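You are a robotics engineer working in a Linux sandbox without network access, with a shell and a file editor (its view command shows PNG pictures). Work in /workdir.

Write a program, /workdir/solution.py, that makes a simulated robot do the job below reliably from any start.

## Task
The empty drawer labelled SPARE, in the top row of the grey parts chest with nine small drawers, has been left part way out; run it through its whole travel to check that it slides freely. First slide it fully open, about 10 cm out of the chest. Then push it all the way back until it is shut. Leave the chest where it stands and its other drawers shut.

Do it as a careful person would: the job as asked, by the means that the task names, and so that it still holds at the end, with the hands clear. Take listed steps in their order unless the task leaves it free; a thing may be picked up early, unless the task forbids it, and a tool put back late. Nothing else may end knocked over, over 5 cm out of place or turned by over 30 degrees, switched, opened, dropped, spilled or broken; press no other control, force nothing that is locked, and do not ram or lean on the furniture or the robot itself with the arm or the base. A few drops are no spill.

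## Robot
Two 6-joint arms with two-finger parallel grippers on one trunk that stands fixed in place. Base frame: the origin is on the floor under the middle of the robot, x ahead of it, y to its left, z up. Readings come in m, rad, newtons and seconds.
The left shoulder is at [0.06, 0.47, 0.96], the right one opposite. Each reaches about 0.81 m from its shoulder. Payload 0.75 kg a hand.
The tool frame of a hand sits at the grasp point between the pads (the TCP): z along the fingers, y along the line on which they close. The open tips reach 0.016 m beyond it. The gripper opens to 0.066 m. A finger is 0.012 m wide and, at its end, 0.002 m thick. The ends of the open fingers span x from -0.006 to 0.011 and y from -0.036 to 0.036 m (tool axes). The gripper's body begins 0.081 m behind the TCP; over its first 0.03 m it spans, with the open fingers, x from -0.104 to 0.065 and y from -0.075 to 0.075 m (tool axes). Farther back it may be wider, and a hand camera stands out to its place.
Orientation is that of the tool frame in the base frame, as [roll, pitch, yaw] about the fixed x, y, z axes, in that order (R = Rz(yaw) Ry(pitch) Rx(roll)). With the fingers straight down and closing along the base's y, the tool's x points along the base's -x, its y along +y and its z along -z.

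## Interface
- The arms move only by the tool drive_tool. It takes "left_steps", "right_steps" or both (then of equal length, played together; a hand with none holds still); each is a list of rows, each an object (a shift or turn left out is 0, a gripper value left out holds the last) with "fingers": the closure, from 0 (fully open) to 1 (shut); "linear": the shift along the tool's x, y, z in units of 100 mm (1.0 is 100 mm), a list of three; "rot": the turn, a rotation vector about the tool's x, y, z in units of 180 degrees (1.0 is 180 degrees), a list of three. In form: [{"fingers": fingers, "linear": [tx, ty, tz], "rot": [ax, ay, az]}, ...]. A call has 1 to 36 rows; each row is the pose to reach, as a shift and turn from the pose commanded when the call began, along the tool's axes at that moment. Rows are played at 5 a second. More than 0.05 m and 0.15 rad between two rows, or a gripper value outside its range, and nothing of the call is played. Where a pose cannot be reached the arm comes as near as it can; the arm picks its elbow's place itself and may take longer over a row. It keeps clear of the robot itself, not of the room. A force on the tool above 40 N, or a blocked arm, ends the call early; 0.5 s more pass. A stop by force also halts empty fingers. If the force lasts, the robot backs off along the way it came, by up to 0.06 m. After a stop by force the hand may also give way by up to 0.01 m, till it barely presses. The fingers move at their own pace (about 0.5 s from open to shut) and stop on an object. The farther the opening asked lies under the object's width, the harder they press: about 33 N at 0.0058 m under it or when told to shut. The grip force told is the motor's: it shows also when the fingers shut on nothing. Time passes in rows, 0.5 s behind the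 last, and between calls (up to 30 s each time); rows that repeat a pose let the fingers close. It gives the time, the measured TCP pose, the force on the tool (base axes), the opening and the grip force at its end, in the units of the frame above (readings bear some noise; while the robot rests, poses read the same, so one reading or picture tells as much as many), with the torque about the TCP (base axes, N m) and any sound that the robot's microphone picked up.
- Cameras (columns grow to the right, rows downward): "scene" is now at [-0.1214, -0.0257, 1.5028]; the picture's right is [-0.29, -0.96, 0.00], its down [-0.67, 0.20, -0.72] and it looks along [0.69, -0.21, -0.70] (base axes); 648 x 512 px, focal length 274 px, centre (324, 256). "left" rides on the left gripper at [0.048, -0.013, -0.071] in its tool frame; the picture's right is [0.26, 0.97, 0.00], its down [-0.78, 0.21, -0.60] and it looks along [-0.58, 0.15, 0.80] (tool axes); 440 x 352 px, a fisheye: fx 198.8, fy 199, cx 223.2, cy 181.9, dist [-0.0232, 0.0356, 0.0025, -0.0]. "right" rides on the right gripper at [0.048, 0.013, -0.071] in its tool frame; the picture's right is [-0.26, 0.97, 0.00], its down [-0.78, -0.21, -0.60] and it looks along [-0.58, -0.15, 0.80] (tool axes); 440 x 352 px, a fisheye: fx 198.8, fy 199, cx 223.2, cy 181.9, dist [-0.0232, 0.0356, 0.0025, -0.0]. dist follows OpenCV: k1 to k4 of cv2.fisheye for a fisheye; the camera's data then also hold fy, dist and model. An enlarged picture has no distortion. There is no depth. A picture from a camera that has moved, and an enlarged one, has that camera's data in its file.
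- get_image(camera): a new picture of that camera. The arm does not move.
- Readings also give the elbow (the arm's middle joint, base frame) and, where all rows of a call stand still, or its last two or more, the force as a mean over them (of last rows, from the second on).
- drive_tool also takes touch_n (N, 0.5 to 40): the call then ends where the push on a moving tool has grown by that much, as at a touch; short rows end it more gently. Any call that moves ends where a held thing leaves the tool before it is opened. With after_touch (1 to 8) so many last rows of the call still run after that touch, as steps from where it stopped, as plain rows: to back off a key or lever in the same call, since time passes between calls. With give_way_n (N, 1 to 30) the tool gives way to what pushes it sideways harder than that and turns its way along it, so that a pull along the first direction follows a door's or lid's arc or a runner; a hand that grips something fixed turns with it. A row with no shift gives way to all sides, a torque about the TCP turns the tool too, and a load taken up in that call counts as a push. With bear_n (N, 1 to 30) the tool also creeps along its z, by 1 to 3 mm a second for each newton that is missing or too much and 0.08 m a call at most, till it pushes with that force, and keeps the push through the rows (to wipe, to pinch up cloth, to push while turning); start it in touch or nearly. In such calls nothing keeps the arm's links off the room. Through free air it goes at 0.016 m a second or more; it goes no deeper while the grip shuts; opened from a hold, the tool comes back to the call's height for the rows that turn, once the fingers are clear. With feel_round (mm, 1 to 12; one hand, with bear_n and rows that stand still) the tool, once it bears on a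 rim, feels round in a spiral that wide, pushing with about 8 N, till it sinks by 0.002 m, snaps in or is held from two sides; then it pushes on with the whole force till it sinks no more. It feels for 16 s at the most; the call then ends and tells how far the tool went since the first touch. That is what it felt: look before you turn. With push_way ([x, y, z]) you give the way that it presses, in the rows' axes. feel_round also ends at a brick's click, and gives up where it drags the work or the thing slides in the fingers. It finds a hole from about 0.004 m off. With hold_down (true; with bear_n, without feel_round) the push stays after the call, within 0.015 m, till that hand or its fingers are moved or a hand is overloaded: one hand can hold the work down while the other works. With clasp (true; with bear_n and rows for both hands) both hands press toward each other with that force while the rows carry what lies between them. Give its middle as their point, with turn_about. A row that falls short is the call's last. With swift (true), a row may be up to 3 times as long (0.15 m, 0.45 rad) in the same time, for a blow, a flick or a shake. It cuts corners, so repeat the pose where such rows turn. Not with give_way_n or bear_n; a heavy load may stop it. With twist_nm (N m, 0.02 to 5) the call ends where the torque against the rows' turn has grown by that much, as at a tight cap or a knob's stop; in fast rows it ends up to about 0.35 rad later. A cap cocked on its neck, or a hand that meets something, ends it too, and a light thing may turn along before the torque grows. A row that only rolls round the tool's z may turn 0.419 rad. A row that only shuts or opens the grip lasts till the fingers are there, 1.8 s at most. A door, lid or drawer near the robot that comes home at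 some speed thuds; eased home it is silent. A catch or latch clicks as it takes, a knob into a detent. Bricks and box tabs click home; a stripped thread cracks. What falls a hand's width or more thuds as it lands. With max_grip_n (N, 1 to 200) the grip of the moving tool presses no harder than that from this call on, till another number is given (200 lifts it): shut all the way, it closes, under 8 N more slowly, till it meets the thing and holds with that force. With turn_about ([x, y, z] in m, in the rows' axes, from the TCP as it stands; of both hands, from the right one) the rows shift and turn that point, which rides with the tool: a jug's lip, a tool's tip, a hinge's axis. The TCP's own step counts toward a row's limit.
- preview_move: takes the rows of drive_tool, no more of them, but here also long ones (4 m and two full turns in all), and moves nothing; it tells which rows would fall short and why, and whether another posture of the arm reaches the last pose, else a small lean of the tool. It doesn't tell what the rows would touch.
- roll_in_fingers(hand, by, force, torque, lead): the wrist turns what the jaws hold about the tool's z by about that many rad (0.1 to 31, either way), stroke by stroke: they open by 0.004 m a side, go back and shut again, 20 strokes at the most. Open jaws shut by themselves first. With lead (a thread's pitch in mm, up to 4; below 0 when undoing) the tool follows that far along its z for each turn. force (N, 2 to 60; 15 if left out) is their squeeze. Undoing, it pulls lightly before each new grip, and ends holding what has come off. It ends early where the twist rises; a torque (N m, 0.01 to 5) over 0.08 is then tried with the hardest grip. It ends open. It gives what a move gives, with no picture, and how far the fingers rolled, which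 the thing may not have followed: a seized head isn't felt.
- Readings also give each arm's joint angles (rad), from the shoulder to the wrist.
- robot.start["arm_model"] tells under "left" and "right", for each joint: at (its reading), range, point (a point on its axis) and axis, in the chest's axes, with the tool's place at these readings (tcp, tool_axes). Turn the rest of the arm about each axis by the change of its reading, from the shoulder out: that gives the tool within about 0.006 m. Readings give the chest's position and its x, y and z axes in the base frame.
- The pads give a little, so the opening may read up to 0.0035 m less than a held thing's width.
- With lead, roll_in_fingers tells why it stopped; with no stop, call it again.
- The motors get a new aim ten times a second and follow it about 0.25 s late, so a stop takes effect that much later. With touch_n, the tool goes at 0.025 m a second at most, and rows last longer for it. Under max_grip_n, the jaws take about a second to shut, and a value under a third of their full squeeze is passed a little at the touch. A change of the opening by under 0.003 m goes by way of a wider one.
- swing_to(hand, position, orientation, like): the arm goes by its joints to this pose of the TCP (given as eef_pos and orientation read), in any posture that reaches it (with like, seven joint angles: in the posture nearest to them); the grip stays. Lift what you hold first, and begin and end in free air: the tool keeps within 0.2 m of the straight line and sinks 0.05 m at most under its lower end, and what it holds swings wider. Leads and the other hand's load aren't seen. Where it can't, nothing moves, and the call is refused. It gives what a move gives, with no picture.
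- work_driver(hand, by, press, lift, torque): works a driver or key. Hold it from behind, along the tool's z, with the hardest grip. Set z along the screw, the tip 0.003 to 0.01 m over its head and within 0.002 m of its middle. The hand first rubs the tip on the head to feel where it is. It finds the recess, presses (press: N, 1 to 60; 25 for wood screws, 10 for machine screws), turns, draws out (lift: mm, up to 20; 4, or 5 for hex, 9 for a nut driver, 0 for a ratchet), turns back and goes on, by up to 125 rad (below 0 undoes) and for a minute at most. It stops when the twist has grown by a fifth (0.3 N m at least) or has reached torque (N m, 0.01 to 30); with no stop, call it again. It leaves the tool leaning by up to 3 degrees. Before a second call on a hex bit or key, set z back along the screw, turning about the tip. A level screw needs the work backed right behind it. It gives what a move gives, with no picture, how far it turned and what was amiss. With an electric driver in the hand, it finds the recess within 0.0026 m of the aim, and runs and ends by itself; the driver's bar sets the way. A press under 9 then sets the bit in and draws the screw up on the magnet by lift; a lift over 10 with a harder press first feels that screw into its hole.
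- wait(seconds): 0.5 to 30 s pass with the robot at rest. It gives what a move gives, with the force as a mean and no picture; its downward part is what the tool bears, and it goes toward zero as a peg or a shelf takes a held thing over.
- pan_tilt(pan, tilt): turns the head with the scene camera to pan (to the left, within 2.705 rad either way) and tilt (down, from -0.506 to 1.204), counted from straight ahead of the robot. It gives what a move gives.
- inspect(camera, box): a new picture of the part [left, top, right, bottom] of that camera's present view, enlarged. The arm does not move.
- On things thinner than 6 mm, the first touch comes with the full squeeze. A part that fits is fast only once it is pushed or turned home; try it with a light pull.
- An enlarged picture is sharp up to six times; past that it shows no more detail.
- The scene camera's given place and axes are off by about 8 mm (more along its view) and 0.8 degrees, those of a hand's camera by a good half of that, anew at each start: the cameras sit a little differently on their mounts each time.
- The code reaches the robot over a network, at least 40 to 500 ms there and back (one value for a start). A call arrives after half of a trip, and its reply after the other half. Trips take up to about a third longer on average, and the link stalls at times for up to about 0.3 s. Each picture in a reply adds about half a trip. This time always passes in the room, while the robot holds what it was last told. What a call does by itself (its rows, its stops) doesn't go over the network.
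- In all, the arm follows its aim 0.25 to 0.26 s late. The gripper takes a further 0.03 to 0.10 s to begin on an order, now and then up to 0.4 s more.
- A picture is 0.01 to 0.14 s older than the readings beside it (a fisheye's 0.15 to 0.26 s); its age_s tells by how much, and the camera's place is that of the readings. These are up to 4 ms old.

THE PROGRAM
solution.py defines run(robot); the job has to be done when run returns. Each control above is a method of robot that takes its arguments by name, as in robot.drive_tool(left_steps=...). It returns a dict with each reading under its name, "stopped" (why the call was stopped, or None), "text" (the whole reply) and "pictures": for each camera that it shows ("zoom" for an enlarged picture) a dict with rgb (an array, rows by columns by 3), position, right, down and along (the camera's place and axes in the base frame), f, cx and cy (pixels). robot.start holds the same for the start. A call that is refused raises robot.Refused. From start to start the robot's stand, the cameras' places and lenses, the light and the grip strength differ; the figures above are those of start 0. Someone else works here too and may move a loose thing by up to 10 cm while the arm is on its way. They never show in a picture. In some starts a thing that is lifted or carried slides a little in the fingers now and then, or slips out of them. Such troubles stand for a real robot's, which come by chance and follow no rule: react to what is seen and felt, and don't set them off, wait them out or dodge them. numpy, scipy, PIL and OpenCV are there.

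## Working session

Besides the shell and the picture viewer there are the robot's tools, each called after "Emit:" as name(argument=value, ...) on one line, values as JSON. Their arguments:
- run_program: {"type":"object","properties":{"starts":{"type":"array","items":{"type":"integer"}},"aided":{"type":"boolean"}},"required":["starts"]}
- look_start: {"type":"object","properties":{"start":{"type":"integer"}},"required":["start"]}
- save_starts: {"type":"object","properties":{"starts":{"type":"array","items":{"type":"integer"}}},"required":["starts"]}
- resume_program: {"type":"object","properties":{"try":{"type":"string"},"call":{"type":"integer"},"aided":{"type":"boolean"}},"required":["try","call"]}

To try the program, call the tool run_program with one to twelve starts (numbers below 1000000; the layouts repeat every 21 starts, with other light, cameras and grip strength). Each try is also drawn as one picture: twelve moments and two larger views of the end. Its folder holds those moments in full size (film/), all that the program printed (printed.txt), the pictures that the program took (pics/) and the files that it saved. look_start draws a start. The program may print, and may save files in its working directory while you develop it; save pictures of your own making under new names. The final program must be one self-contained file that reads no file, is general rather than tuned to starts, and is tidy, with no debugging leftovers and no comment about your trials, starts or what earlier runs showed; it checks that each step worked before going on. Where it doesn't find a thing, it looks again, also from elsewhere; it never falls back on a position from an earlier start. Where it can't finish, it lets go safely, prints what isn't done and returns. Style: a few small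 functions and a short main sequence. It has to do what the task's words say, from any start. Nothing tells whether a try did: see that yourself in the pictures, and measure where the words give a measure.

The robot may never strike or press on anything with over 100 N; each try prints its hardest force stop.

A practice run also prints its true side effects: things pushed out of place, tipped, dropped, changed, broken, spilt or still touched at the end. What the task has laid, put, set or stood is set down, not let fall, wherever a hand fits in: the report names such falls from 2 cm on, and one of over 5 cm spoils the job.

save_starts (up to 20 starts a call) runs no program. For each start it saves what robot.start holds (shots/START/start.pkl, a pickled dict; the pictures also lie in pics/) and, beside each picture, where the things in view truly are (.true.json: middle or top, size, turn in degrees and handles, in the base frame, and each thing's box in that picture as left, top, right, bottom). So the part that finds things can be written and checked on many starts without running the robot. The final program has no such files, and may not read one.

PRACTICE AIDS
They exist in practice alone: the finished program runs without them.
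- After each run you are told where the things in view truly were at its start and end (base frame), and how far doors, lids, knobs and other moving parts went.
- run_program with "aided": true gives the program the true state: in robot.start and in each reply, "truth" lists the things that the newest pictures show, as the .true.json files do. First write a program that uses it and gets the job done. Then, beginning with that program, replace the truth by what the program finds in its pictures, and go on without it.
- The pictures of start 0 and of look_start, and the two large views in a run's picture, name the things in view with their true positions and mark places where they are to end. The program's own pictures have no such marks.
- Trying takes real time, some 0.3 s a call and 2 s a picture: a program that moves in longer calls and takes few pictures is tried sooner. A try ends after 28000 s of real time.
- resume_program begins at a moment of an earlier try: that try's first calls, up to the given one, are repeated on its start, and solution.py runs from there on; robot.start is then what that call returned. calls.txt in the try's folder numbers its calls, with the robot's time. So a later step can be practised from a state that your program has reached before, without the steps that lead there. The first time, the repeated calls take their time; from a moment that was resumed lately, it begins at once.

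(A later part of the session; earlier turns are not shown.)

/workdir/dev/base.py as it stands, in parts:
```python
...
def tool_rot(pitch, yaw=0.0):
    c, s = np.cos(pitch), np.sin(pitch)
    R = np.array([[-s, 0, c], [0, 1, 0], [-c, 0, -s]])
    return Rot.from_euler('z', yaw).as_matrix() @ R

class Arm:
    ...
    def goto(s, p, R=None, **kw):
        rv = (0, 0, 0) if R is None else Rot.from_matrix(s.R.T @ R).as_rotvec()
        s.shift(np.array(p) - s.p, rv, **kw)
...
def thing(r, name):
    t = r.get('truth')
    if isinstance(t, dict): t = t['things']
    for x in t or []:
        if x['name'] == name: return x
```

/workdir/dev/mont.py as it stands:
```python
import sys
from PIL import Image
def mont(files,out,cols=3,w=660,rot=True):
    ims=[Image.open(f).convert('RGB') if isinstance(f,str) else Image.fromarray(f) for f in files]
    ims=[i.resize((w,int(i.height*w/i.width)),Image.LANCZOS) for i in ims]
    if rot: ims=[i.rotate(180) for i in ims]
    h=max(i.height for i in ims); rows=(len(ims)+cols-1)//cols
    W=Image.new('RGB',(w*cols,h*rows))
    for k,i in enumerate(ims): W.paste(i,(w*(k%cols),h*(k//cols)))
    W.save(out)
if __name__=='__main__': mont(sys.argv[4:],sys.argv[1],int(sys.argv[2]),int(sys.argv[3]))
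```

View /workdir/dev/a.png

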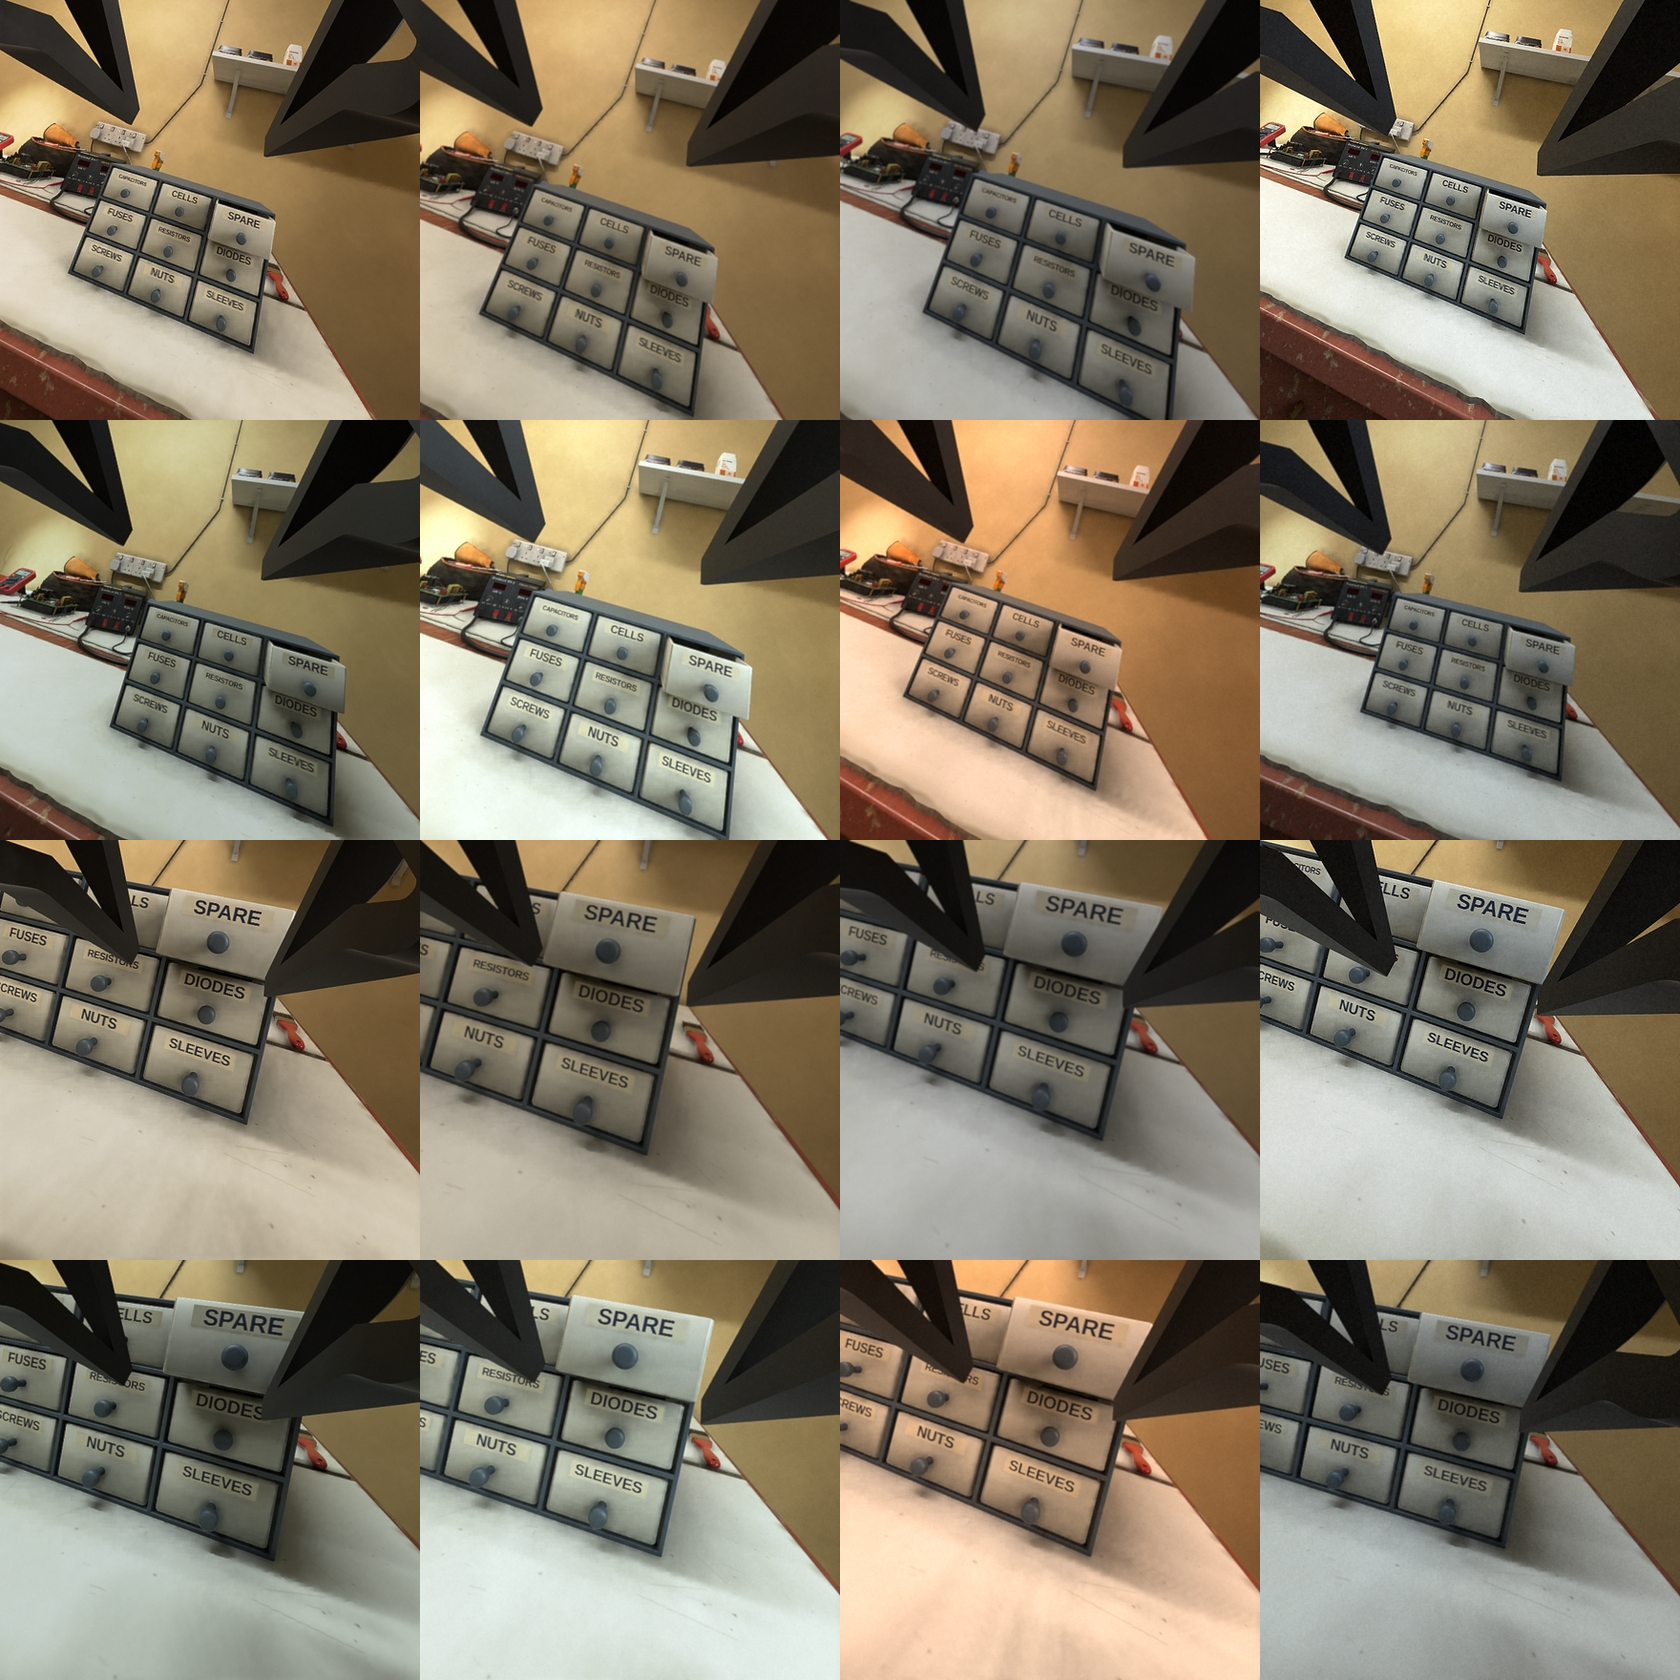

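```bash
cd /workdir; cat > dev/vis.py <<'E'
"""Slide the part-open drawer of a nine-drawer parts chest out to its stop, then shut it.

The arm's readings are some millimetres and degrees off, so the hand is steered by its own
camera: outlines of the fingers and of the drawer fronts are fitted to each picture.
"""
from itertools import product

import cv2
import numpy as np
from scipy import ndimage
from scipy.optimize import least_squares
from scipy.spatial.transform import Rotation

# The chest's shape (m). Its frame: origin at the foot of the middle knob, x into the chest,
# y to the left, z up. A cell is (column, row), each of -1, 0, 1.
CELLS = list(product((-1, 0, 1), repeat=2))
COLUMN, ROW = 0.095, 0.056
FRONT = np.array([[0, 0.043, 0.031], [0, 0.043, -0.017], [0, -0.043, -0.017], [0, -0.043, 0.031]])
KNOB_RADIUS, KNOB_LENGTH = 0.0071, 0.0125


def outline(corners, samples):
    """Edge samples (point, point just ahead) along a line that has the light side on its left."""
    corners = np.asarray(corners, float)
    share = (np.arange(samples)[:, None, None] + 0.5) / samples + np.array([[0], [0.01]])
    return np.concatenate([a + (b - a) * share for a, b in zip(corners, corners[1:])])


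def placed(points, pose):
    """The points shifted and turned by a pose (shift, rotation vector)."""
    return points @ Rotation.from_rotvec(pose[3:6]).as_matrix().T + pose[:3]


def grid(*axes):
    return np.array(list(product(*axes)), float)


def front_at(cell, out=0.0):
    return np.array([-out, cell[0] * COLUMN, cell[1] * ROW])


def knob_at(cell, out=0.0):
    return front_at(cell, out + KNOB_LENGTH)


def knob_edges(cell, out=0.0):
    angle = np.linspace(0, 2 * np.pi, 17)
    rim = KNOB_RADIUS * np.c_[0 * angle, np.cos(angle), np.sin(angle)]
    return outline(rim + knob_at(cell, out), 1)


def drawer_edges(cell, out=0.0):
    front = outline(FRONT[[0, 1, 2, 3, 0]] + front_at(cell, out), 7)
    return np.concatenate([front, knob_edges(cell, out)])


def finger_corners(side, width, length=0.035):
    """The outline of a finger's end, as the hand's camera sees it, in the tool frame."""
    tip = np.array([[-0.002, 0, 0.016], [0.008, 0, 0.016], [0.008, 0.0026, 0.016]])
    inner, outer = tip[0] + length * np.array([-0.38, 0.11, -1]), tip[2] + length * np.array([0.19, 0.47, -1])
    corners = (np.array([inner, *tip, outer]) + [0, width / 2, 0]) * [1, side, 1]
    return corners[::side]


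class View:
    """An undistorted picture from a hand's camera, with its place given in the tool frame."""

    def __init__(self, picture, position, axes, offset):
        self.grey = cv2.GaussianBlur(picture["rgb"].mean(axis=2).astype(np.float32), (0, 0), 0.7)
        self.eye = axes.T @ (picture["position"] - position) + offset
        self.axes = np.array([picture["right"], picture["down"], picture["along"]]) @ axes
        self.f, self.centre = picture["f"], np.array([picture["cx"], picture["cy"]]) - 0.5

    def pixels(self, points):
        seen = (points - self.eye) @ self.axes.T
        return self.f * seen[..., :2] / np.maximum(seen[..., 2:], 0.005) + self.centre

    def ray(self, pixel):
        way = np.append((pixel - self.centre) / self.f, 1) @ self.axes
        return way / np.linalg.norm(way)

    def sample(self, pixels, image=None):
        image = self.grey if image is None else image
        return ndimage.map_coordinates(image, [pixels[..., 1], pixels[..., 0]], order=1, cval=np.nan)

    def hide(self, points):
        """Blank the part of the picture that a body with these corners covers."""
        mask = np.zeros(self.grey.shape, np.uint8)
        cv2.fillConvexPoly(mask, cv2.convexHull(self.pixels(points).round().astype(np.int32)), 1)
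        self.grey = np.where(ndimage.binary_dilation(mask, iterations=3), np.nan, self.grey)

    def across(self, edges):
        """The pixel of each edge sample and the way from its light to its dark side."""
        pixels = self.pixels(edges)
        way = pixels[..., 1, :] - pixels[..., 0, :]
        way /= np.linalg.norm(way, axis=-1, keepdims=True) + 1e-12
        return pixels[..., 0, :], way[..., ::-1] * [-1, 1]

    def contrast(self, edges, span=2.0):
        """How much darker the picture gets across each edge sample (NaN where it is hidden)."""
        at, way = self.across(edges)
        light, dark = self.sample(at - span * way), self.sample(at + span * way)
        return np.clip((light - dark) / (light + 20), -0.2, 0.35)

    def best(self, candidates):
        """The index of the set of edges that matches the picture best."""
        return np.argmax(np.nansum(self.contrast(np.asarray(candidates)), axis=-1))

    def snap(self, edges, reach):
        """The nearby picture edge of each sample: its pixel, the way across, and whether it is one."""
        at, way = self.across(edges)
        steps = np.arange(-reach - 1.5, reach + 1.6, 0.5)
        profile = self.sample(at[:, None] + steps[:, None] * way[:, None])
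        drop = np.nan_to_num(profile[:, :-4] - profile[:, 4:])
        steps, each = steps[3:-3], np.arange(len(at))
        peaks = (drop[:, 1:-1] >= drop[:, :-2]) & (drop[:, 1:-1] > drop[:, 2:])
        k = np.argmax(peaks * drop[:, 1:-1] * (1 - 0.5 * (steps / reach) ** 2), axis=1)
        before, peak, after = drop[each, k], drop[each, k + 1], drop[each, k + 2]
        shift = steps[k] + 0.25 * (before - after) / np.minimum(before - 2 * peak + after, -1e-6)
        found = peaks[each, k] & (peak > 0.07 * (profile[each, k + 1] + 20))
        return at + shift[:, None] * way, way, found

    def fit(self, model, guess, spread, reaches=(5, 3, 2, 2)):
        """The parameters near a guess that lay the model's edges on the picture's."""
        change, spread = np.zeros(len(guess)), np.asarray(spread)

        def misses(change, at, way, found, scale):
            miss = np.sum((self.pixels(model(guess + change * spread)[:, 0]) - at) * way, axis=1)[found]
            return np.r_[np.sign(miss) * scale * np.sqrt(np.log1p((miss / scale) ** 2)), change]

        for reach in reaches:
            marks = self.snap(model(guess + change * spread), reach)
            change = least_squares(misses, change, method="lm", args=(*marks, reach / 4)).x
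        return guess + change * spread

    def support(self, edges):
        """The share of the visible edge samples that lie on a picture edge, and their number."""
        at, _, found = self.snap(edges, 2)
        visible = ~np.isnan(self.contrast(edges, 3.5))
        close = np.linalg.norm(at - self.pixels(edges[:, 0]), axis=1) < 1.3
        return (found & close & visible).sum() / max(visible.sum(), 1), visible.sum()


def camera_offset(view, width):
    """How far the camera sits from its given place, judged by the open fingers; None if unsure."""
    sides = [finger_corners(side, width) for side in (-1, 1)]
    edges = np.concatenate([outline(c[k:k + 2], max(1, int(np.linalg.norm(c[k + 1] - c[k]) / 0.0012)))
                            for c in sides for k in range(4)])
    across = np.arange(-0.012, 0.0121, 0.001)
    shifts = grid(across, across, np.arange(-0.024, 0.025, 0.003)) @ view.axes
    guess = shifts[view.best(edges[::2] + shifts[:, None, None])]
    pose = view.fit(lambda pose: placed(edges, pose), np.r_[guess, 0, 0, 0], [0.005] * 3 + [0.005] * 3)
    return -placed(PINCH, pose) + PINCH if view.support(placed(edges, pose))[0] > 0.6 else None


def knob_map(view):
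    """A picture that is bright at dark round spots, and the pixels of the clearest ones."""
    spots = np.zeros(view.grey.shape)
    for size in (2.5, 3.5, 5.0):
        xx, yy, xy = (ndimage.gaussian_filter(np.log(view.grey + 20), size, order=order)
                      for order in ((0, 2), (2, 0), (1, 1)))
        spots = np.maximum(spots, size ** 2 * (xx + yy - np.hypot(xx - yy, 2 * xy)) / 2)
    rows, columns = np.nonzero(spots == ndimage.maximum_filter(spots, 9))
    clearest = np.argsort(-spots[rows, columns])[:80]
    return np.minimum(ndimage.maximum_filter(spots, 3), 0.12), np.c_[columns, rows][clearest]


def find_chest(view, axes):
    """The chest's pose in the tool frame, searched for in the whole picture; None if it isn't there."""
    spots, peaks = knob_map(view)
    turns = Rotation.from_matrix(axes.T) * Rotation.from_euler(
        "xyz", grid(np.arange(-6, 7, 2), [0], np.arange(-40, 41, 5)), degrees=True)
    knobs = np.array([front_at(cell) for cell in CELLS]) @ turns.as_matrix().transpose(0, 2, 1)
    ranges = np.geomspace(0.18, 0.7, 45)
    guesses = []
    for peak in peaks:
        middles = view.eye + ranges[:, None] * view.ray(peak)
        score = np.nansum(view.sample(view.pixels(middles[:, None, None] + knobs), spots), axis=-1)
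        far, turn = np.unravel_index(np.argmax(score), score.shape)
        guesses.append((score.max(), np.r_[middles[far] - turns[turn].apply(knob_at((0, 0))), turns[turn].as_rotvec()]))
    edges = np.concatenate([drawer_edges(cell) for cell in CELLS])
    poses = [view.fit(lambda pose: placed(edges, pose), guess, POSE_SPREAD, (6, 5, 4, 3, 2, 2))
             for _, guess in sorted(guesses, key=lambda guess: -guess[0])[:6]]
    pose = max(poses, key=lambda pose: np.prod(view.support(placed(edges, pose))))
    whole = sum(share > 0.5 and count > 25 for share, count in
                (view.support(placed(drawer_edges(cell), pose)) for cell in CELLS))
    return pose if whole >= 7 else None


def drawer_out(view, pose, cell, low=0.0, high=0.115):
    """How far a drawer stands out of the chest, and the share of its knob's rim that is seen there."""
    outs = np.arange(low, high, 0.001)
    guess = outs[view.best([placed(drawer_edges(cell, out), pose) for out in outs])]
    out = view.fit(lambda out: placed(knob_edges(cell, out[0]), pose), np.array([guess]), [0.01], (3, 2))[0]
    return out, view.support(placed(knob_edges(cell, out), pose))[0]


def track_chest(view, guess, width, cell, out):
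    """The chest's pose in the tool frame, near a guess, from the shut drawers; None if it isn't there."""
    for side in (-1, 1):
        view.hide(finger_corners(side, width, 0.07))
    edges = np.concatenate([drawer_edges(other) for other in CELLS if other != cell])
    across = np.arange(-0.018, 0.0181, 0.002)
    shifts = grid(np.arange(-0.012, 0.013, 0.004), across, across) @ Rotation.from_rotvec(guess[3:]).as_matrix().T
    guess = guess + np.r_[shifts[view.best(placed(edges[::2], guess) + shifts[:, None, None])], 0, 0, 0]
    view.hide(placed(np.concatenate([FRONT + front_at(cell), FRONT + front_at(cell, out)]), guess))
    pose = view.fit(lambda pose: placed(edges, pose), guess, POSE_SPREAD)
    share, count = view.support(placed(edges, pose))
    return pose if share > 0.6 and count > 50 else None
PINCH = np.array([0.0025, 0.0, 0.0095])
POSE_SPREAD = [0.02] * 3 + [0.1] * 3
E
cat > dev/t1.py <<'E'
import sys,pickle,time,copy; sys.path.insert(0,'dev')
from vis import *
from mont import mont
np.set_printoptions(precision=1,suppress=True,linewidth=200)
def draw(view,rgb,E,k=2):
    im=cv2.resize(rgb,None,fx=k,fy=k,interpolation=cv2.INTER_CUBIC)
    q,n,ok=view.snap(E,2); uv=view.pixels(E[:,0]); vis=~np.isnan(view.contrast(E,3.5))
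    for u,o,qq,v in zip(uv,ok,q,vis):
        good=o and np.linalg.norm(u-qq)<1.3
        if np.all(np.abs(u)<2000): cv2.circle(im,tuple(np.round(((u+.5)*k-.5)*16).astype(int).tolist()),26,(0,0,255) if not v else (0,255,0) if good else (255,0,0),-1,cv2.LINE_AA,4)
    return im
if __name__=='__main__':
  ims=[]
  for i in range(1,9):
    L=pickle.load(open(f'runs/005_start{i}/log.pkl','rb'))
    tag,pic,p,R,w,knob=L[0]; t=time.time()
    off=camera_offset(View(pic,p,R,0),w); t1=time.time()
    v=View(pic,p,R,off); pose=find_chest(v,R)
    print(i,'off',off*1e3,'times %.1f %.1f'%(t1-t,time.time()-t1),[np.array(drawer_out(v,pose,(c,1)))*[1e3,1] for c in(-1,0,1)])
    for tag,pic,p2,R2,w,knob in L:
        Rc=R@Rotation.from_rotvec(pose[3:]).as_matrix(); tc=p+R@pose[:3]
        guess=np.r_[R2.T@(tc-p2),Rotation.from_matrix(R2.T@Rc).as_rotvec()]; p,R=p2,R2
        v=View(pic,p,R,off); t=time.time(); pose=track_chest(v,guess,w,(-1,1),.035); t=time.time()-t
        E=placed(np.concatenate([drawer_edges(c,.035*(c==(-1,1))) for c in CELLS]),pose)
        k=p+R@placed(knob_at((-1,1),.035),pose)
        print('   ',tag,'knob err',(k-knob)*1e3,'rpy',Rotation.from_matrix(R@Rotation.from_rotvec(pose[3:]).as_matrix()).as_euler('xyz',degrees=True),'moved',(pose-guess)[:3]*1e3,'sup %.2f %d'%v.support(E),'out %.4f %.2f'%drawer_out(View(pic,p,R,off),pose,(-1,1)),'t %.2f'%t)
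        if i in(2,3): ims.append(draw(v,pic['rgb'],E))
  mont(ims,'dev/a.png',3,600)
E
python3 dev/t1.py
```

```text
1 off [ 4.2 -4.1 -4.8] times 1.5 2.0 [array([36.4,  0.9]), array([1.7, 1. ]), array([1.7, 0.9])]
    survey knob err [-1.1 -8.4  6.2] rpy [ 0.8 -0.6 -1.4] moved [-0. -0.  0.] sup 0.96 335 out 0.0364 0.94 t 0.69
    mid knob err [ 0.1 -6.7  3.8] rpy [ 1.3 -0.4 -1.3] moved [1.  2.2 1.6] sup 0.90 283 out 0.0369 0.62 t 0.45
    near knob err [ 0.9 -5.9  3.9] rpy [ 1.4 -0.4 -1.3] moved [-0.6  0.8  0.5] sup 0.80 220 out 0.0359 1.00 t 0.40
2 off [-4.9 -4.8  8.2] times 1.0 3.0 [array([36.7,  0.9]), array([1.7, 1. ]), array([1.1, 0.9])]
    survey knob err [ -1.1  15.6 -17. ] rpy [1.7 2.3 0.7] moved [-0.  -0.  -0.1] sup 0.92 336 out 0.0364 0.94 t 0.65
    mid knob err [ 0.5  6.7 -6.2] rpy [ 0.6  2.2 -0. ] moved [ -9.3 -10.4  -2.8] sup 0.85 288 out 0.0369 1.00 t 0.46
    near knob err [ 2.   5.1 -3.6] rpy [ 0.5  2.3 -0.2] moved [-2.9 -1.8  0. ] sup 0.72 186 out 0.0369 1.00 t 0.39Traceback (most recent call last):
  File "/workdir/dev/t1.py", line 19, in <module>
    print(i,'off',off*1e3,'times %.1f %.1f'%(t1-t,time.time()-t1),[np.array(drawer_out(v,pose,(c,1)))*[1e3,1] for c in(-1,0,1)])
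                                                                            ~~~~~~~~~~^^^^^^^^^^^^^^
  File "/workdir/dev/vis.py", line 193, in drawer_out
    guess = outs[view.best([placed(drawer_edges(cell, out), pose) for out in outs])]
                            ~~~~~~^^^^^^^^^^^^^^^^^^^^^^^^^^^^^^^
  File "/workdir/dev/vis.py", line 31, in placed
    return points @ Rotation.from_rotvec(pose[3:6]).as_matrix().T + pose[:3]
                                         ~~~~^^^^^
TypeError: 'NoneType' object is not subscriptable
```

```bash
cd /workdir; cat > dev/t2.py <<'E'
import sys,pickle,time,copy; sys.path.insert(0,'dev')
from t1 import *
import vis
L=pickle.load(open(f'runs/005_start3/log.pkl','rb'))
tag,pic,p,R,w,knob=L[0]
off=camera_offset(View(pic,p,R,0),w); v=View(pic,p,R,off)
sp,pk=knob_map(v)
im=np.repeat((sp/0.12*255).astype(np.uint8)[...,None],3,2)
for q in pk: cv2.circle(im,tuple(map(int,q)),6,(255,0,0),1)
src=open('dev/vis.py').read().replace("    return pose if whole >= 7 else None","    print([view.support(placed(drawer_edges(cell), pose)) for cell in CELLS],sorted([round(g[0],2) for g in guesses])[::-1][:8]); return pose")
ns={}; exec(src,ns); pose=ns['find_chest'](v,R)
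E=placed(np.concatenate([drawer_edges(c,.035*(c==(-1,1))) for c in CELLS]),pose)
mont([im,draw(v,pic['rgb'],E)],'dev/a.png',2,880)
E
python3 dev/t2.py
```

```text
[(np.float64(0.18181818181818182), np.int64(44)), (np.float64(0.4318181818181818), np.int64(44)), (np.float64(0.25), np.int64(44)), (np.float64(0.11363636363636363), np.int64(44)), (np.float64(0.13636363636363635), np.int64(44)), (np.float64(0.3409090909090909), np.int64(44)), (np.float64(0.25), np.int64(44)), (np.float64(0.25), np.int64(44)), (np.float64(0.3181818181818182), np.int64(44))] [np.float64(0.81), np.float64(0.79), np.float64(0.75), np.float64(0.71), np.float64(0.67), np.float64(0.63), np.float64(0.62), np.float64(0.61)]
```

View /workdir/dev/a.png

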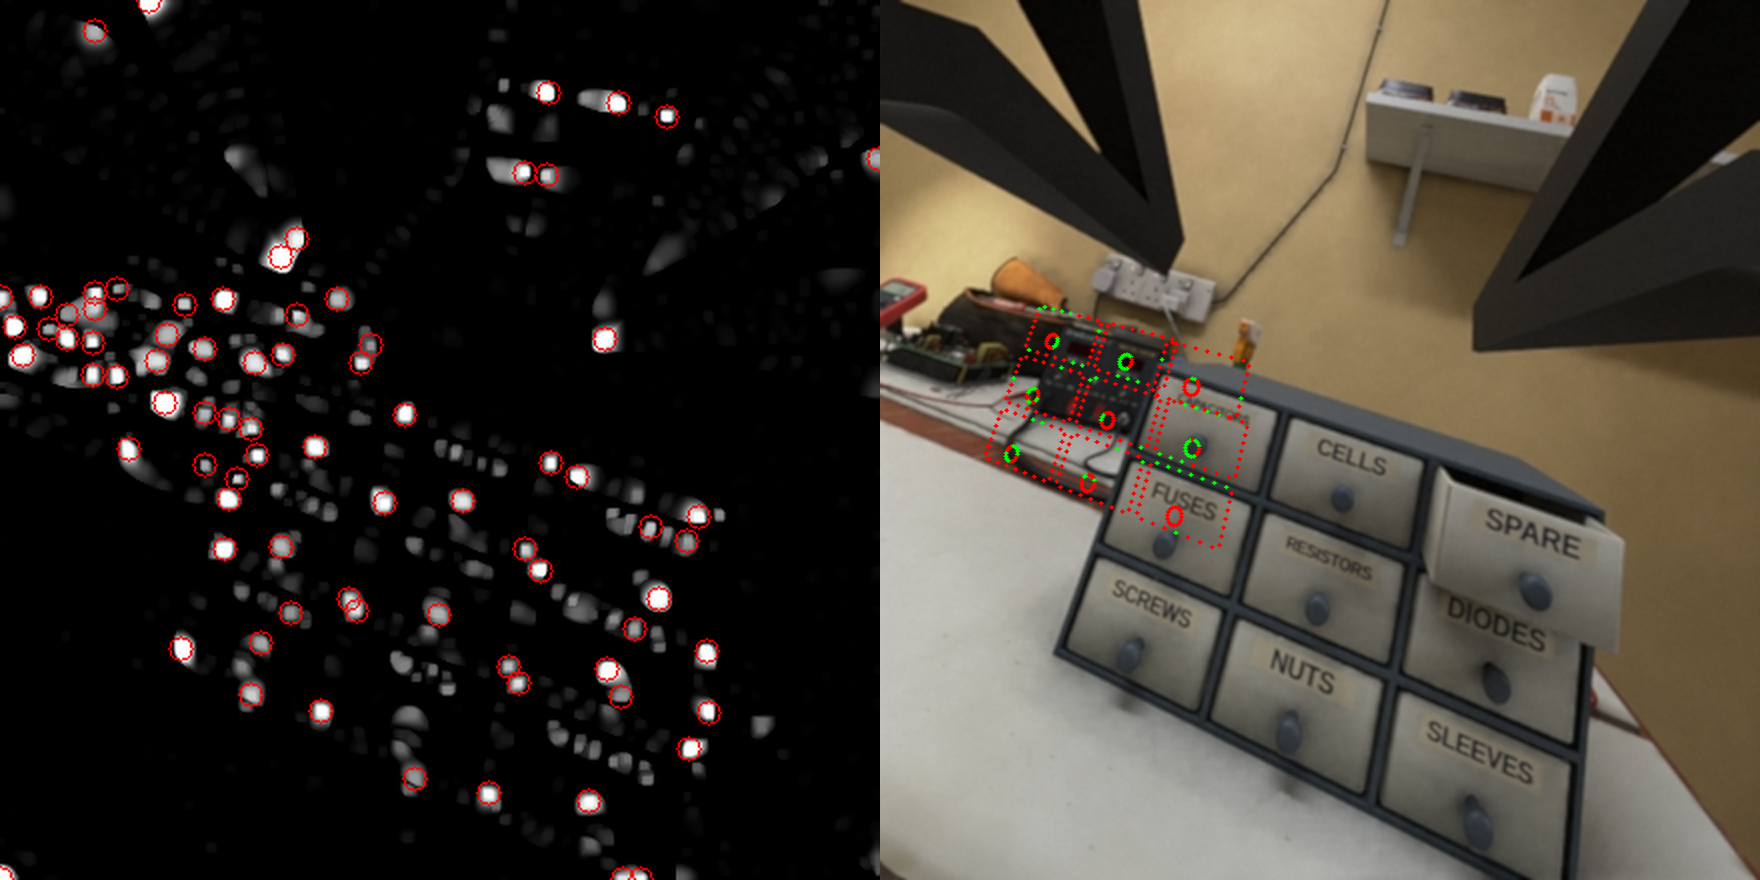

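```bash
cd /workdir; python3 - <<'E'
s=open('dev/vis.py').read()
a=s.index('def knob_map'); b=s.index('def drawer_out')
new='''def fine_detail(image):
    return cv2.GaussianBlur(image, (0, 0), 0.8) - cv2.GaussianBlur(image, (0, 0), 3.0)


def front_pattern():
    """The chest's front as light drawers on a dark frame, and the place (y, z) of its first pixel."""
    y, z = np.meshgrid(np.arange(-0.144, 0.145, GRAIN), np.arange(-0.08, 0.093, GRAIN))
    dy, dz = (y + COLUMN / 2) % COLUMN - COLUMN / 2, (z - FRONT[1, 2]) % ROW + FRONT[1, 2]
    light = (np.abs(dy) < FRONT[0, 1]) & (dz < FRONT[0, 2]) & (np.hypot(dy, dz) > KNOB_RADIUS)
    return fine_detail(light.astype(np.float32)), np.array([y[0, 0], z[0, 0]])


def match_front(view, turn, distance):
    """The best match of the front's pattern on a plane at this distance and turn: score and pose."""
    pattern, first = front_pattern()
    y, z = np.meshgrid(np.arange(-1.3 * distance, 1.3 * distance, GRAIN),
                       np.arange(-1.2 * distance, 0.6 * distance, GRAIN))
    plane = np.dstack([0 * y + distance, y, z]) @ turn.as_matrix().T + view.eye
    flat = cv2.remap(view.grey, view.pixels(plane).astype(np.float32), None, cv2.INTER_LINEAR,
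                     borderMode=cv2.BORDER_REPLICATE)
    detail = np.clip(fine_detail(np.log(flat + 20)), -0.15, 0.15)
    _, score, _, (column, row) = cv2.minMaxLoc(cv2.matchTemplate(detail, pattern, cv2.TM_CCORR))
    return score, np.r_[plane[row, column] - turn.apply([0, *first]), turn.as_rotvec()]


def find_chest(view, axes):
    """The chest's pose in the tool frame, searched for in the whole picture; None if it isn't there."""
    turns = Rotation.from_matrix(axes.T) * Rotation.from_euler(
        "xyz", grid((-4, 0, 4), [0], range(-30, 31, 10)), degrees=True)
    matches = [match_front(view, turn, distance) for turn in turns for distance in np.geomspace(0.17, 0.6, 22)]
    edges = np.concatenate([drawer_edges(cell) for cell in CELLS])
    poses = [view.fit(lambda pose: placed(edges, pose), guess, POSE_SPREAD, (8, 6, 4, 3, 2, 2))
             for _, guess in sorted(matches, key=lambda match: -match[0])[:5]]
    pose = max(poses, key=lambda pose: np.prod(view.support(placed(edges, pose))))
    whole = sum(share > 0.5 and count > 25 for share, count in
                (view.support(placed(drawer_edges(cell), pose)) for cell in CELLS))
    return pose if whole >= 7 else None


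'''
s=s[:a]+new+s[b:]+"GRAIN = 0.004\n"
a=s.index('    def ray'); b=s.index('    def sample'); s=s[:a]+s[b:]
s=s.replace('''pixels, image=None):
        image = self.grey if image is None else image
        return ndimage.map_coordinates(image,''','''pixels):
        return ndimage.map_coordinates(self.grey,''')
open('dev/vis.py','w').write(s)
E
python3 dev/t1.py
```

```text
1 off [ 4.2 -4.1 -4.8] times 1.3 3.2 [array([36.4,  0.9]), array([1.7, 1. ]), array([1.7, 0.9])]
    survey knob err [-1.1 -8.4  6.2] rpy [ 0.8 -0.6 -1.4] moved [ 0. -0.  0.] sup 0.96 335 out 0.0364 0.94 t 0.50
    mid knob err [ 0.1 -6.7  3.8] rpy [ 1.3 -0.4 -1.3] moved [1.  2.2 1.6] sup 0.90 283 out 0.0369 0.62 t 0.41
    near knob err [ 0.9 -5.9  3.9] rpy [ 1.4 -0.4 -1.3] moved [-0.6  0.8  0.5] sup 0.80 220 out 0.0359 1.00 t 0.27
2 off [-4.9 -4.8  8.2] times 1.0 3.0 [array([36.8,  0.9]), array([1.5, 1. ]), array([1. , 0.9])]
    survey knob err [ -1.1  15.6 -17. ] rpy [1.7 2.3 0.7] moved [-0.  -0.1 -0.1] sup 0.92 336 out 0.0364 0.94 t 0.47
    mid knob err [ 0.5  6.7 -6.2] rpy [ 0.6  2.2 -0. ] moved [ -9.3 -10.4  -2.8] sup 0.85 288 out 0.0369 1.00 t 0.28
    near knob err [ 2.   5.1 -3.6] rpy [ 0.5  2.3 -0.2] moved [-2.9 -1.8  0. ] sup 0.72 186 out 0.0369 1.00 t 0.28
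3 off [-1.2  3.2  0.7] times 0.8 3.4 [array([36.4,  0.8]), array([1.8, 1. ]), array([1., 1.])]
    survey knob err [ -6.2 -15.9   8.1] rpy [ 0.9 -1.2 -2.7] moved [ 0. -0. -0.] sup 0.90 338 out 0.0364 0.81 t 0.49
    mid knob err [ -3.9 -12.4   6.5] rpy [ 1.1 -1.5 -2.7] moved [-0.5  3.6  2.8] sup 0.87 278 out 0.0364 0.69 t 0.28
    near knob err [ -2.8 -10.1   6.1] rpy [ 1.2 -1.5 -2.6] moved [-0.4  2.5  0.8] sup 0.74 207 out 0.0344 1.00 t 0.28
4 off [-4.9  2.1  2.1] times 0.8 3.9 [array([37.3,  0.9]), array([1.5, 1. ]), array([1.6, 0.9])]
    survey knob err [ 10.8 -11.6  29.3] rpy [ 1.2 -4.5 -1.5] moved [ 0.  -0.1 -0.1] sup 0.94 335 out 0.0366 0.88 t 0.56
    mid knob err [ 7.9 -6.7 10.6] rpy [ 3.1 -3.1 -1.2] moved [16.4  6.8  5.7] sup 0.89 270 out 0.0368 1.00 t 0.37
    near knob err [ 6.8 -6.2  8.5] rpy [ 3.4 -2.8 -1.1] moved [ 2.6  0.8 -0.2] sup 0.76 195 out 0.0367 1.00 t 0.25
5 off [ 1.2 -5.6 -1. ] times 0.7 3.1 [array([36.6,  0.6]), array([1.7, 0.9]), array([0.2, 0.9])]
    survey knob err [-21.9 -35.5   8.9] rpy [-1.3 -0.8 -4.3] moved [ 0. -0. -0.] sup 0.90 336 out 0.0365 0.62 t 0.56
    mid knob err [-14.7 -22.8   8.7] rpy [-1.2 -1.8 -3.8] moved [-4.6 13.2  5.7] sup 0.79 296 out 0.0400 0.00 t 0.34
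    near knob err [-11.9 -19.    7.9] rpy [-1.1 -2.2 -3.6] moved [-1.4  4.2  2.4] sup 0.69 225 out 0.0357 0.88 t 0.31
6 off [-6.  -0.3 14.3] times 0.9 3.2 [array([36.5,  0.8]), array([1.4, 1. ]), array([1.5, 0.9])]
    survey knob err [6.8 0.6 9.5] rpy [-0.3 -1.3  0.1] moved [0. 0. 0.] sup 0.92 343 out 0.0365 0.81 t 0.46
    mid knob err [5.1 1.5 4.2] rpy [ 0.3 -1.   0.4] moved [5.3 1.7 0.4] sup 0.87 286 out 0.0365 1.00 t 0.31
    near knob err [4.8 0.7 3.4] rpy [ 0.4 -0.7  0.6] moved [ 1.2 -0.6 -0.1] sup 0.74 186 out 0.0367 1.00 t 0.44
7 off [-0.4 -1.2  4.8] times 0.8 3.5 [array([36.4,  1. ]), array([2.1, 0.9]), array([0.9, 0.9])]
    survey knob err [-4.  -9.2  5. ] rpy [ 2.1 -0.3 -2. ] moved [ 0. -0. -0.] sup 0.95 335 out 0.0361 1.00 t 0.49
    mid knob err [-2.2 -9.6  4. ] rpy [ 2.5 -0.3 -2.5] moved [-1.3 -0.5  2.4] sup 0.88 284 out 0.0369 0.75 t 0.32
    near knob err [-1.1 -8.3  5.2] rpy [ 2.6 -0.3 -2.5] moved [-1.7  1.4  0.1] sup 0.77 208 out 0.0351 1.00 t 0.25
8 off [-4.6 -0.5  2.9] times 0.7 3.3 [array([36.7,  0.6]), array([4.2, 0.8]), array([0.7, 0.9])]
    survey knob err [10.4 -5.1 18.6] rpy [-2.  -2.  -0.2] moved [ 0.  -0.  -0.1] sup 0.91 336 out 0.0364 0.62 t 0.60
    mid knob err [ 8.8 -0.5  5.1] rpy [-0.5 -1.7  1. ] moved [11.6  6.9  3.4] sup 0.83 274 out 0.0364 0.94 t 0.45
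    near knob err [ 7.7 -1.1  3. ] rpy [-0.4 -1.6  1.1] moved [ 2.5 -0.4 -0.1] sup 0.72 191 out 0.0354 0.88 t 0.27
```

```bash
cd /workdir; python3 - <<'E'
s=open('dev/vis.py').read()
a=s.index('def knob_edges'); b=s.index('def finger_corners')
s=s[:a]+'''def relative(point, pose):
    """A point in the frame that has this pose."""
    return Rotation.from_rotvec(pose[3:6]).inv().apply(point - pose[:3])


def knob_edges(eye, cell, out=0.0):
    """The outline of a knob's head as seen from the eye, less the side where its stem shows."""
    sight = knob_at(cell, out) - eye
    side = np.cross(sight, [1, 0, 1e-6])
    stem = np.cross(side, sight)
    angle = np.linspace(0.7, 2 * np.pi - 0.7, 15)[:, None]
    rim = np.cos(angle) * stem / np.linalg.norm(stem) + np.sin(angle) * side / np.linalg.norm(side)
    return outline(knob_at(cell, out) + KNOB_RADIUS * rim, 1)


def drawer_edges(eye, cell, out=0.0):
    front = outline(FRONT[[0, 1, 2, 3, 0]] + front_at(cell, out), 7)
    return np.concatenate([front, knob_edges(eye, cell, out)])


def chest_edges(view, pose, cells):
    return np.concatenate([drawer_edges(relative(view.eye, pose), cell) for cell in cells])


'''+s[b:]
a=s.index('    edges = np.concatenate([drawer_edges(cell) for cell in CELLS])'); b=s.index('PINCH = ')
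s=s[:a]+'''    poses = [fit_chest(view, guess, CELLS, (8, 6, 4, 3, 2, 2))
             for _, guess in sorted(matches, key=lambda match: -match[0])[:5]]
    pose = max(poses, key=lambda pose: np.prod(chest_support(view, pose, CELLS)))
    whole = sum(share > 0.5 and count > 25 for share, count in (chest_support(view, pose, [cell]) for cell in CELLS))
    return pose if whole >= 7 else None


def fit_chest(view, guess, cells, reaches):
    edges = chest_edges(view, guess, cells)
    return view.fit(lambda pose: placed(edges, pose), guess, POSE_SPREAD, reaches)


def chest_support(view, pose, cells):
    return view.support(placed(chest_edges(view, pose, cells), pose))


def drawer_out(view, pose, cell, low=0.0, high=0.115):
    """How far a drawer stands out of the chest, and the share of its knob's rim that is seen there."""
    eye, outs = relative(view.eye, pose), np.arange(low, high, 0.001)
    guess = outs[view.best([placed(drawer_edges(eye, cell, out), pose) for out in outs])]
    out = view.fit(lambda out: placed(knob_edges(eye, cell, out[0]), pose), np.array([guess]), [0.01], (3, 2))[0]
    return out, view.support(placed(knob_edges(eye, cell, out), pose))[0]


def track_chest(view, guess, width, cell, out):
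    """The chest's pose in the tool frame, near a guess, from the shut drawers; None if it isn't there."""
    for side in (-1, 1):
        view.hide(finger_corners(side, width, 0.07))
    shut = [other for other in CELLS if other != cell]
    across = np.arange(-0.02, 0.021, 0.002)
    shifts = Rotation.from_rotvec(guess[3:]).apply(grid(np.arange(-0.016, 0.017, 0.004), across, across))
    edges = placed(chest_edges(view, guess, shut)[::3], guess)
    guess = guess + np.r_[shifts[view.best(edges + shifts[:, None, None])], 0, 0, 0]
    view.hide(placed(np.concatenate([FRONT + front_at(cell), FRONT + front_at(cell, out)]), guess))
    pose = fit_chest(view, guess, shut, (5, 3, 2, 2))
    share, count = chest_support(view, pose, shut)
    return pose if share > 0.6 and count > 50 else None
'''+s[b:]
open('dev/vis.py','w').write(s)
s=open('dev/t1.py').read()
s=s.replace('drawer_edges(c,.035','drawer_edges(relative(v.eye,pose),c,.035').replace("'knob err',(k-knob)*1e3,'rpy',Rotation.from_matrix(R@Rotation.from_rotvec(pose[3:]).as_matrix()).as_euler('xyz',degrees=True),'moved',(pose-guess)[:3]*1e3,","")
open('dev/t1.py','w').write(s)
E
cat > dev/shape.py <<'E'
import sys,pickle; sys.path.insert(0,'dev')
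import vis
from vis import *
np.set_printoptions(precision=2,suppress=True,linewidth=200)
res=[]
for i in range(1,9):
    L=pickle.load(open(f'runs/005_start{i}/log.pkl','rb'))
    tag,pic,p,R,w,knob=L[0]
    vis.FRONT[:]=[[0, 0.043, 0.031], [0, 0.043, -0.017], [0, -0.043, -0.017], [0, -0.043, 0.031]]; vis.KNOB_RADIUS,vis.KNOB_LENGTH=.0071,.0125
    off=camera_offset(View(pic,p,R,0),w); v=View(pic,p,R,off); pose=find_chest(v,R)
    for tag,pic,p2,R2,w,knob in L:
        Rc=R@Rotation.from_rotvec(pose[3:]).as_matrix(); tc=p+R@pose[:3]
        guess=np.r_[R2.T@(tc-p2),Rotation.from_matrix(R2.T@Rc).as_rotvec()]; p,R=p2,R2
        v=View(pic,p,R,off); pose=track_chest(v,guess,w,(-1,1),.035)
        def m(x):
            hw,t,b,kr,kl=x[6:]; vis.FRONT[:]=[[0,hw,t],[0,hw,b],[0,-hw,b],[0,-hw,t]]; vis.KNOB_RADIUS,vis.KNOB_LENGTH=kr,kl
            return placed(chest_edges(v,x[:6],[c for c in CELLS if c!=(-1,1)]),x[:6])
        x=v.fit(m,np.r_[pose,.043,.031,-.017,.0071,.0125],POSE_SPREAD+[.003]*5,(2,2)); res.append(x[6:]*1e3)
res=np.array(res).reshape(8,3,5); print(res.mean(0),res.std(0),sep='\n')
E
python3 dev/shape.py
```

```text
[[ 42.47  31.23 -16.49   7.2   11.57]
 [ 42.43  31.24 -16.41   7.11  11.55]
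 [ 42.3   31.32 -16.43   7.02  11.36]]
[[0.03 0.15 0.11 0.03 0.31]
 [0.09 0.12 0.15 0.04 0.4 ]
 [0.1  0.1  0.13 0.05 0.38]]
```

```bash
cd /workdir; python3 - <<'E'
s=open('dev/vis.py').read()
s=s.replace("FRONT = np.array([[0, 0.043, 0.031], [0, 0.043, -0.017], [0, -0.043, -0.017], [0, -0.043, 0.031]])","FRONT = np.array([[0, 0.0424, 0.0312], [0, 0.0424, -0.0164], [0, -0.0424, -0.0164], [0, -0.0424, 0.0312]])").replace("0.0071, 0.0125","0.0071, 0.0117")
open('dev/vis.py','w').write(s)
E
python3 dev/t1.py | cut -c1-150 | head -20
cat > dev/e4.py <<'E'
BOX = [95, 25, 345, 245]
def run(robot):
    log = []
    Rt = Arm(robot, 'right'); L = Arm(robot, 'left'); S = {}
    def pic():
        r = robot.inspect(camera='left', box=BOX); S['r'] = r
        log.append((r['pictures']['zoom'], L.p, L.R, L.r['left_width'], r.get('truth')))
        return r['pictures']['zoom']
    def keep(pose):
        S['R'] = L.R @ Rotation.from_rotvec(pose[3:]).as_matrix(); S['t'] = L.p + L.R @ pose[:3]; S['q'] = relative(PINCH, pose)
    def look(tag, out):
        v = View(pic(), L.p, L.R, S['off'])
        guess = np.r_[L.R.T @ (S['t'] - L.p), Rotation.from_matrix(L.R.T @ S['R']).as_rotvec()]
        pose = track_chest(v, guess, L.r['left_width'], (-1, 1), out)
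        if pose is None: print('lost'); return
        keep(pose); sp = thing(S['r'], 'spare drawer'); ch = thing(S['r'], 'parts chest')
        print(tag, 'q', np.round((S['q'] - knob_at((-1, 1))) * 1e3, 1), 'p', np.round(L.p * 1e3, 1), 'rpy', Rotation.from_matrix(S['R']).as_euler('xyz', degrees=True).round(1), 'F', L.r['left_force'], 'w', L.r['left_width'], L.r['left_grasp_force'], sp and sp['now'], ch and (ch['centre'], ch['yaw'], ch['tilt']), L.r['stopped'] or '')
    Rt.goto([0.25, -0.35, 1.12], step=0.03)
    L.goto([0.27, 0.10, 1.01], tool_rot(np.radians(21)), step=0.03, hold=2)
    p = pic(); S['off'] = camera_offset(View(p, L.p, L.R, 0), L.r['left_width'])
    v = View(p, L.p, L.R, S['off']); pose = find_chest(v, L.R); keep(pose)
    out = drawer_out(v, pose, (-1, 1))[0]; print('out', out)
    def steer(goal, turn=False):
        R = S['R'] @ tool_rot(np.radians(35)) if turn else L.R
        L.goto(L.p + L.R @ PINCH + S['R'] @ (goal - S['q']) - R @ PINCH, R, hold=2, step=0.015)
    k = knob_at((-1, 1), out)
    steer(k + [-0.08, 0.01, 0.01], True); look('mid', out)
    steer(k + [-0.03, 0, 0], True); look('near', out)
    steer(k + [-0.015, 0, 0]); look('near', out)
    for i in range(4):
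        steer(k); look('at', out)
    L.shift([0, 0, 0], fingers=1.0, max_grip_n=12, hold=4); look('grip', out)
    for i in range(9):
        L.shift([-0.01, 0, 0], step=0.005); look('pull', min(.105, out + .01 * (i + 1)))
    for i in range(14):
        L.shift([0.01, 0, 0], step=0.005); look('push', np.clip(.125 - .01 * (i + 1), 0, .105))
    L.shift([0, 0, 0], fingers=0.0, hold=2); look('open', 0)
    L.shift([-0.05, 0, 0]); look('back', 0)
    pickle.dump(log, open('log.pkl', 'wb'))
E
cat dev/vis.py dev/base.py dev/e4.py > solution.py
```

```text
1 off [ 4.2 -4.1 -4.8] times 1.3 2.9 [array([34.9,  0.9]), array([1.4, 1. ]), array([0.8, 1. ])]
    survey sup 0.99 319 out 0.0348 0.93 t 0.73
    mid sup 0.97 269 out 0.0367 0.57 t 0.33
    near sup 0.94 205 out 0.0344 1.00 t 0.23
2 off [-4.9 -4.8  8.2] times 0.7 2.9 [array([35.2,  1. ]), array([0.9, 1. ]), array([0.4, 0.9])]
    survey sup 0.97 324 out 0.0351 1.00 t 0.61
    mid sup 0.95 275 out 0.0362 1.00 t 0.43
    near sup 0.94 177 out 0.0342 1.00 t 0.27
3 off [-1.2  3.2  0.7] times 0.7 2.9 [array([35.1,  1. ]), array([1.3, 1. ]), array([0.2, 1. ])]
    survey sup 0.94 325 out 0.0348 1.00 t 0.55
    mid sup 0.94 265 out 0.0366 0.57 t 0.31
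    near sup 0.92 196 out 0.0315 1.00 t 0.25
4 off [-4.9  2.1  2.1] times 0.6 2.9 [array([35. ,  0.9]), array([0.9, 0.9]), array([0.5, 0.9])]
    survey sup 0.98 319 out 0.0347 0.86 t 0.51
    mid sup 0.96 255 out 0.0361 1.00 t 0.29
    near sup 0.92 183 out 0.0353 1.00 t 0.25
5 off [ 1.2 -5.6 -1. ] times 0.6 3.1 [array([35.7,  0.9]), array([0.9, 0.9]), array([-0.3,  0.9])]
    survey sup 0.93 325 out 0.0354 0.86 t 0.62
    mid sup 0.93 283 out 0.0350 0.00 t 0.35
    near sup 0.93 210 out 0.0329 0.86 t 0.27
```

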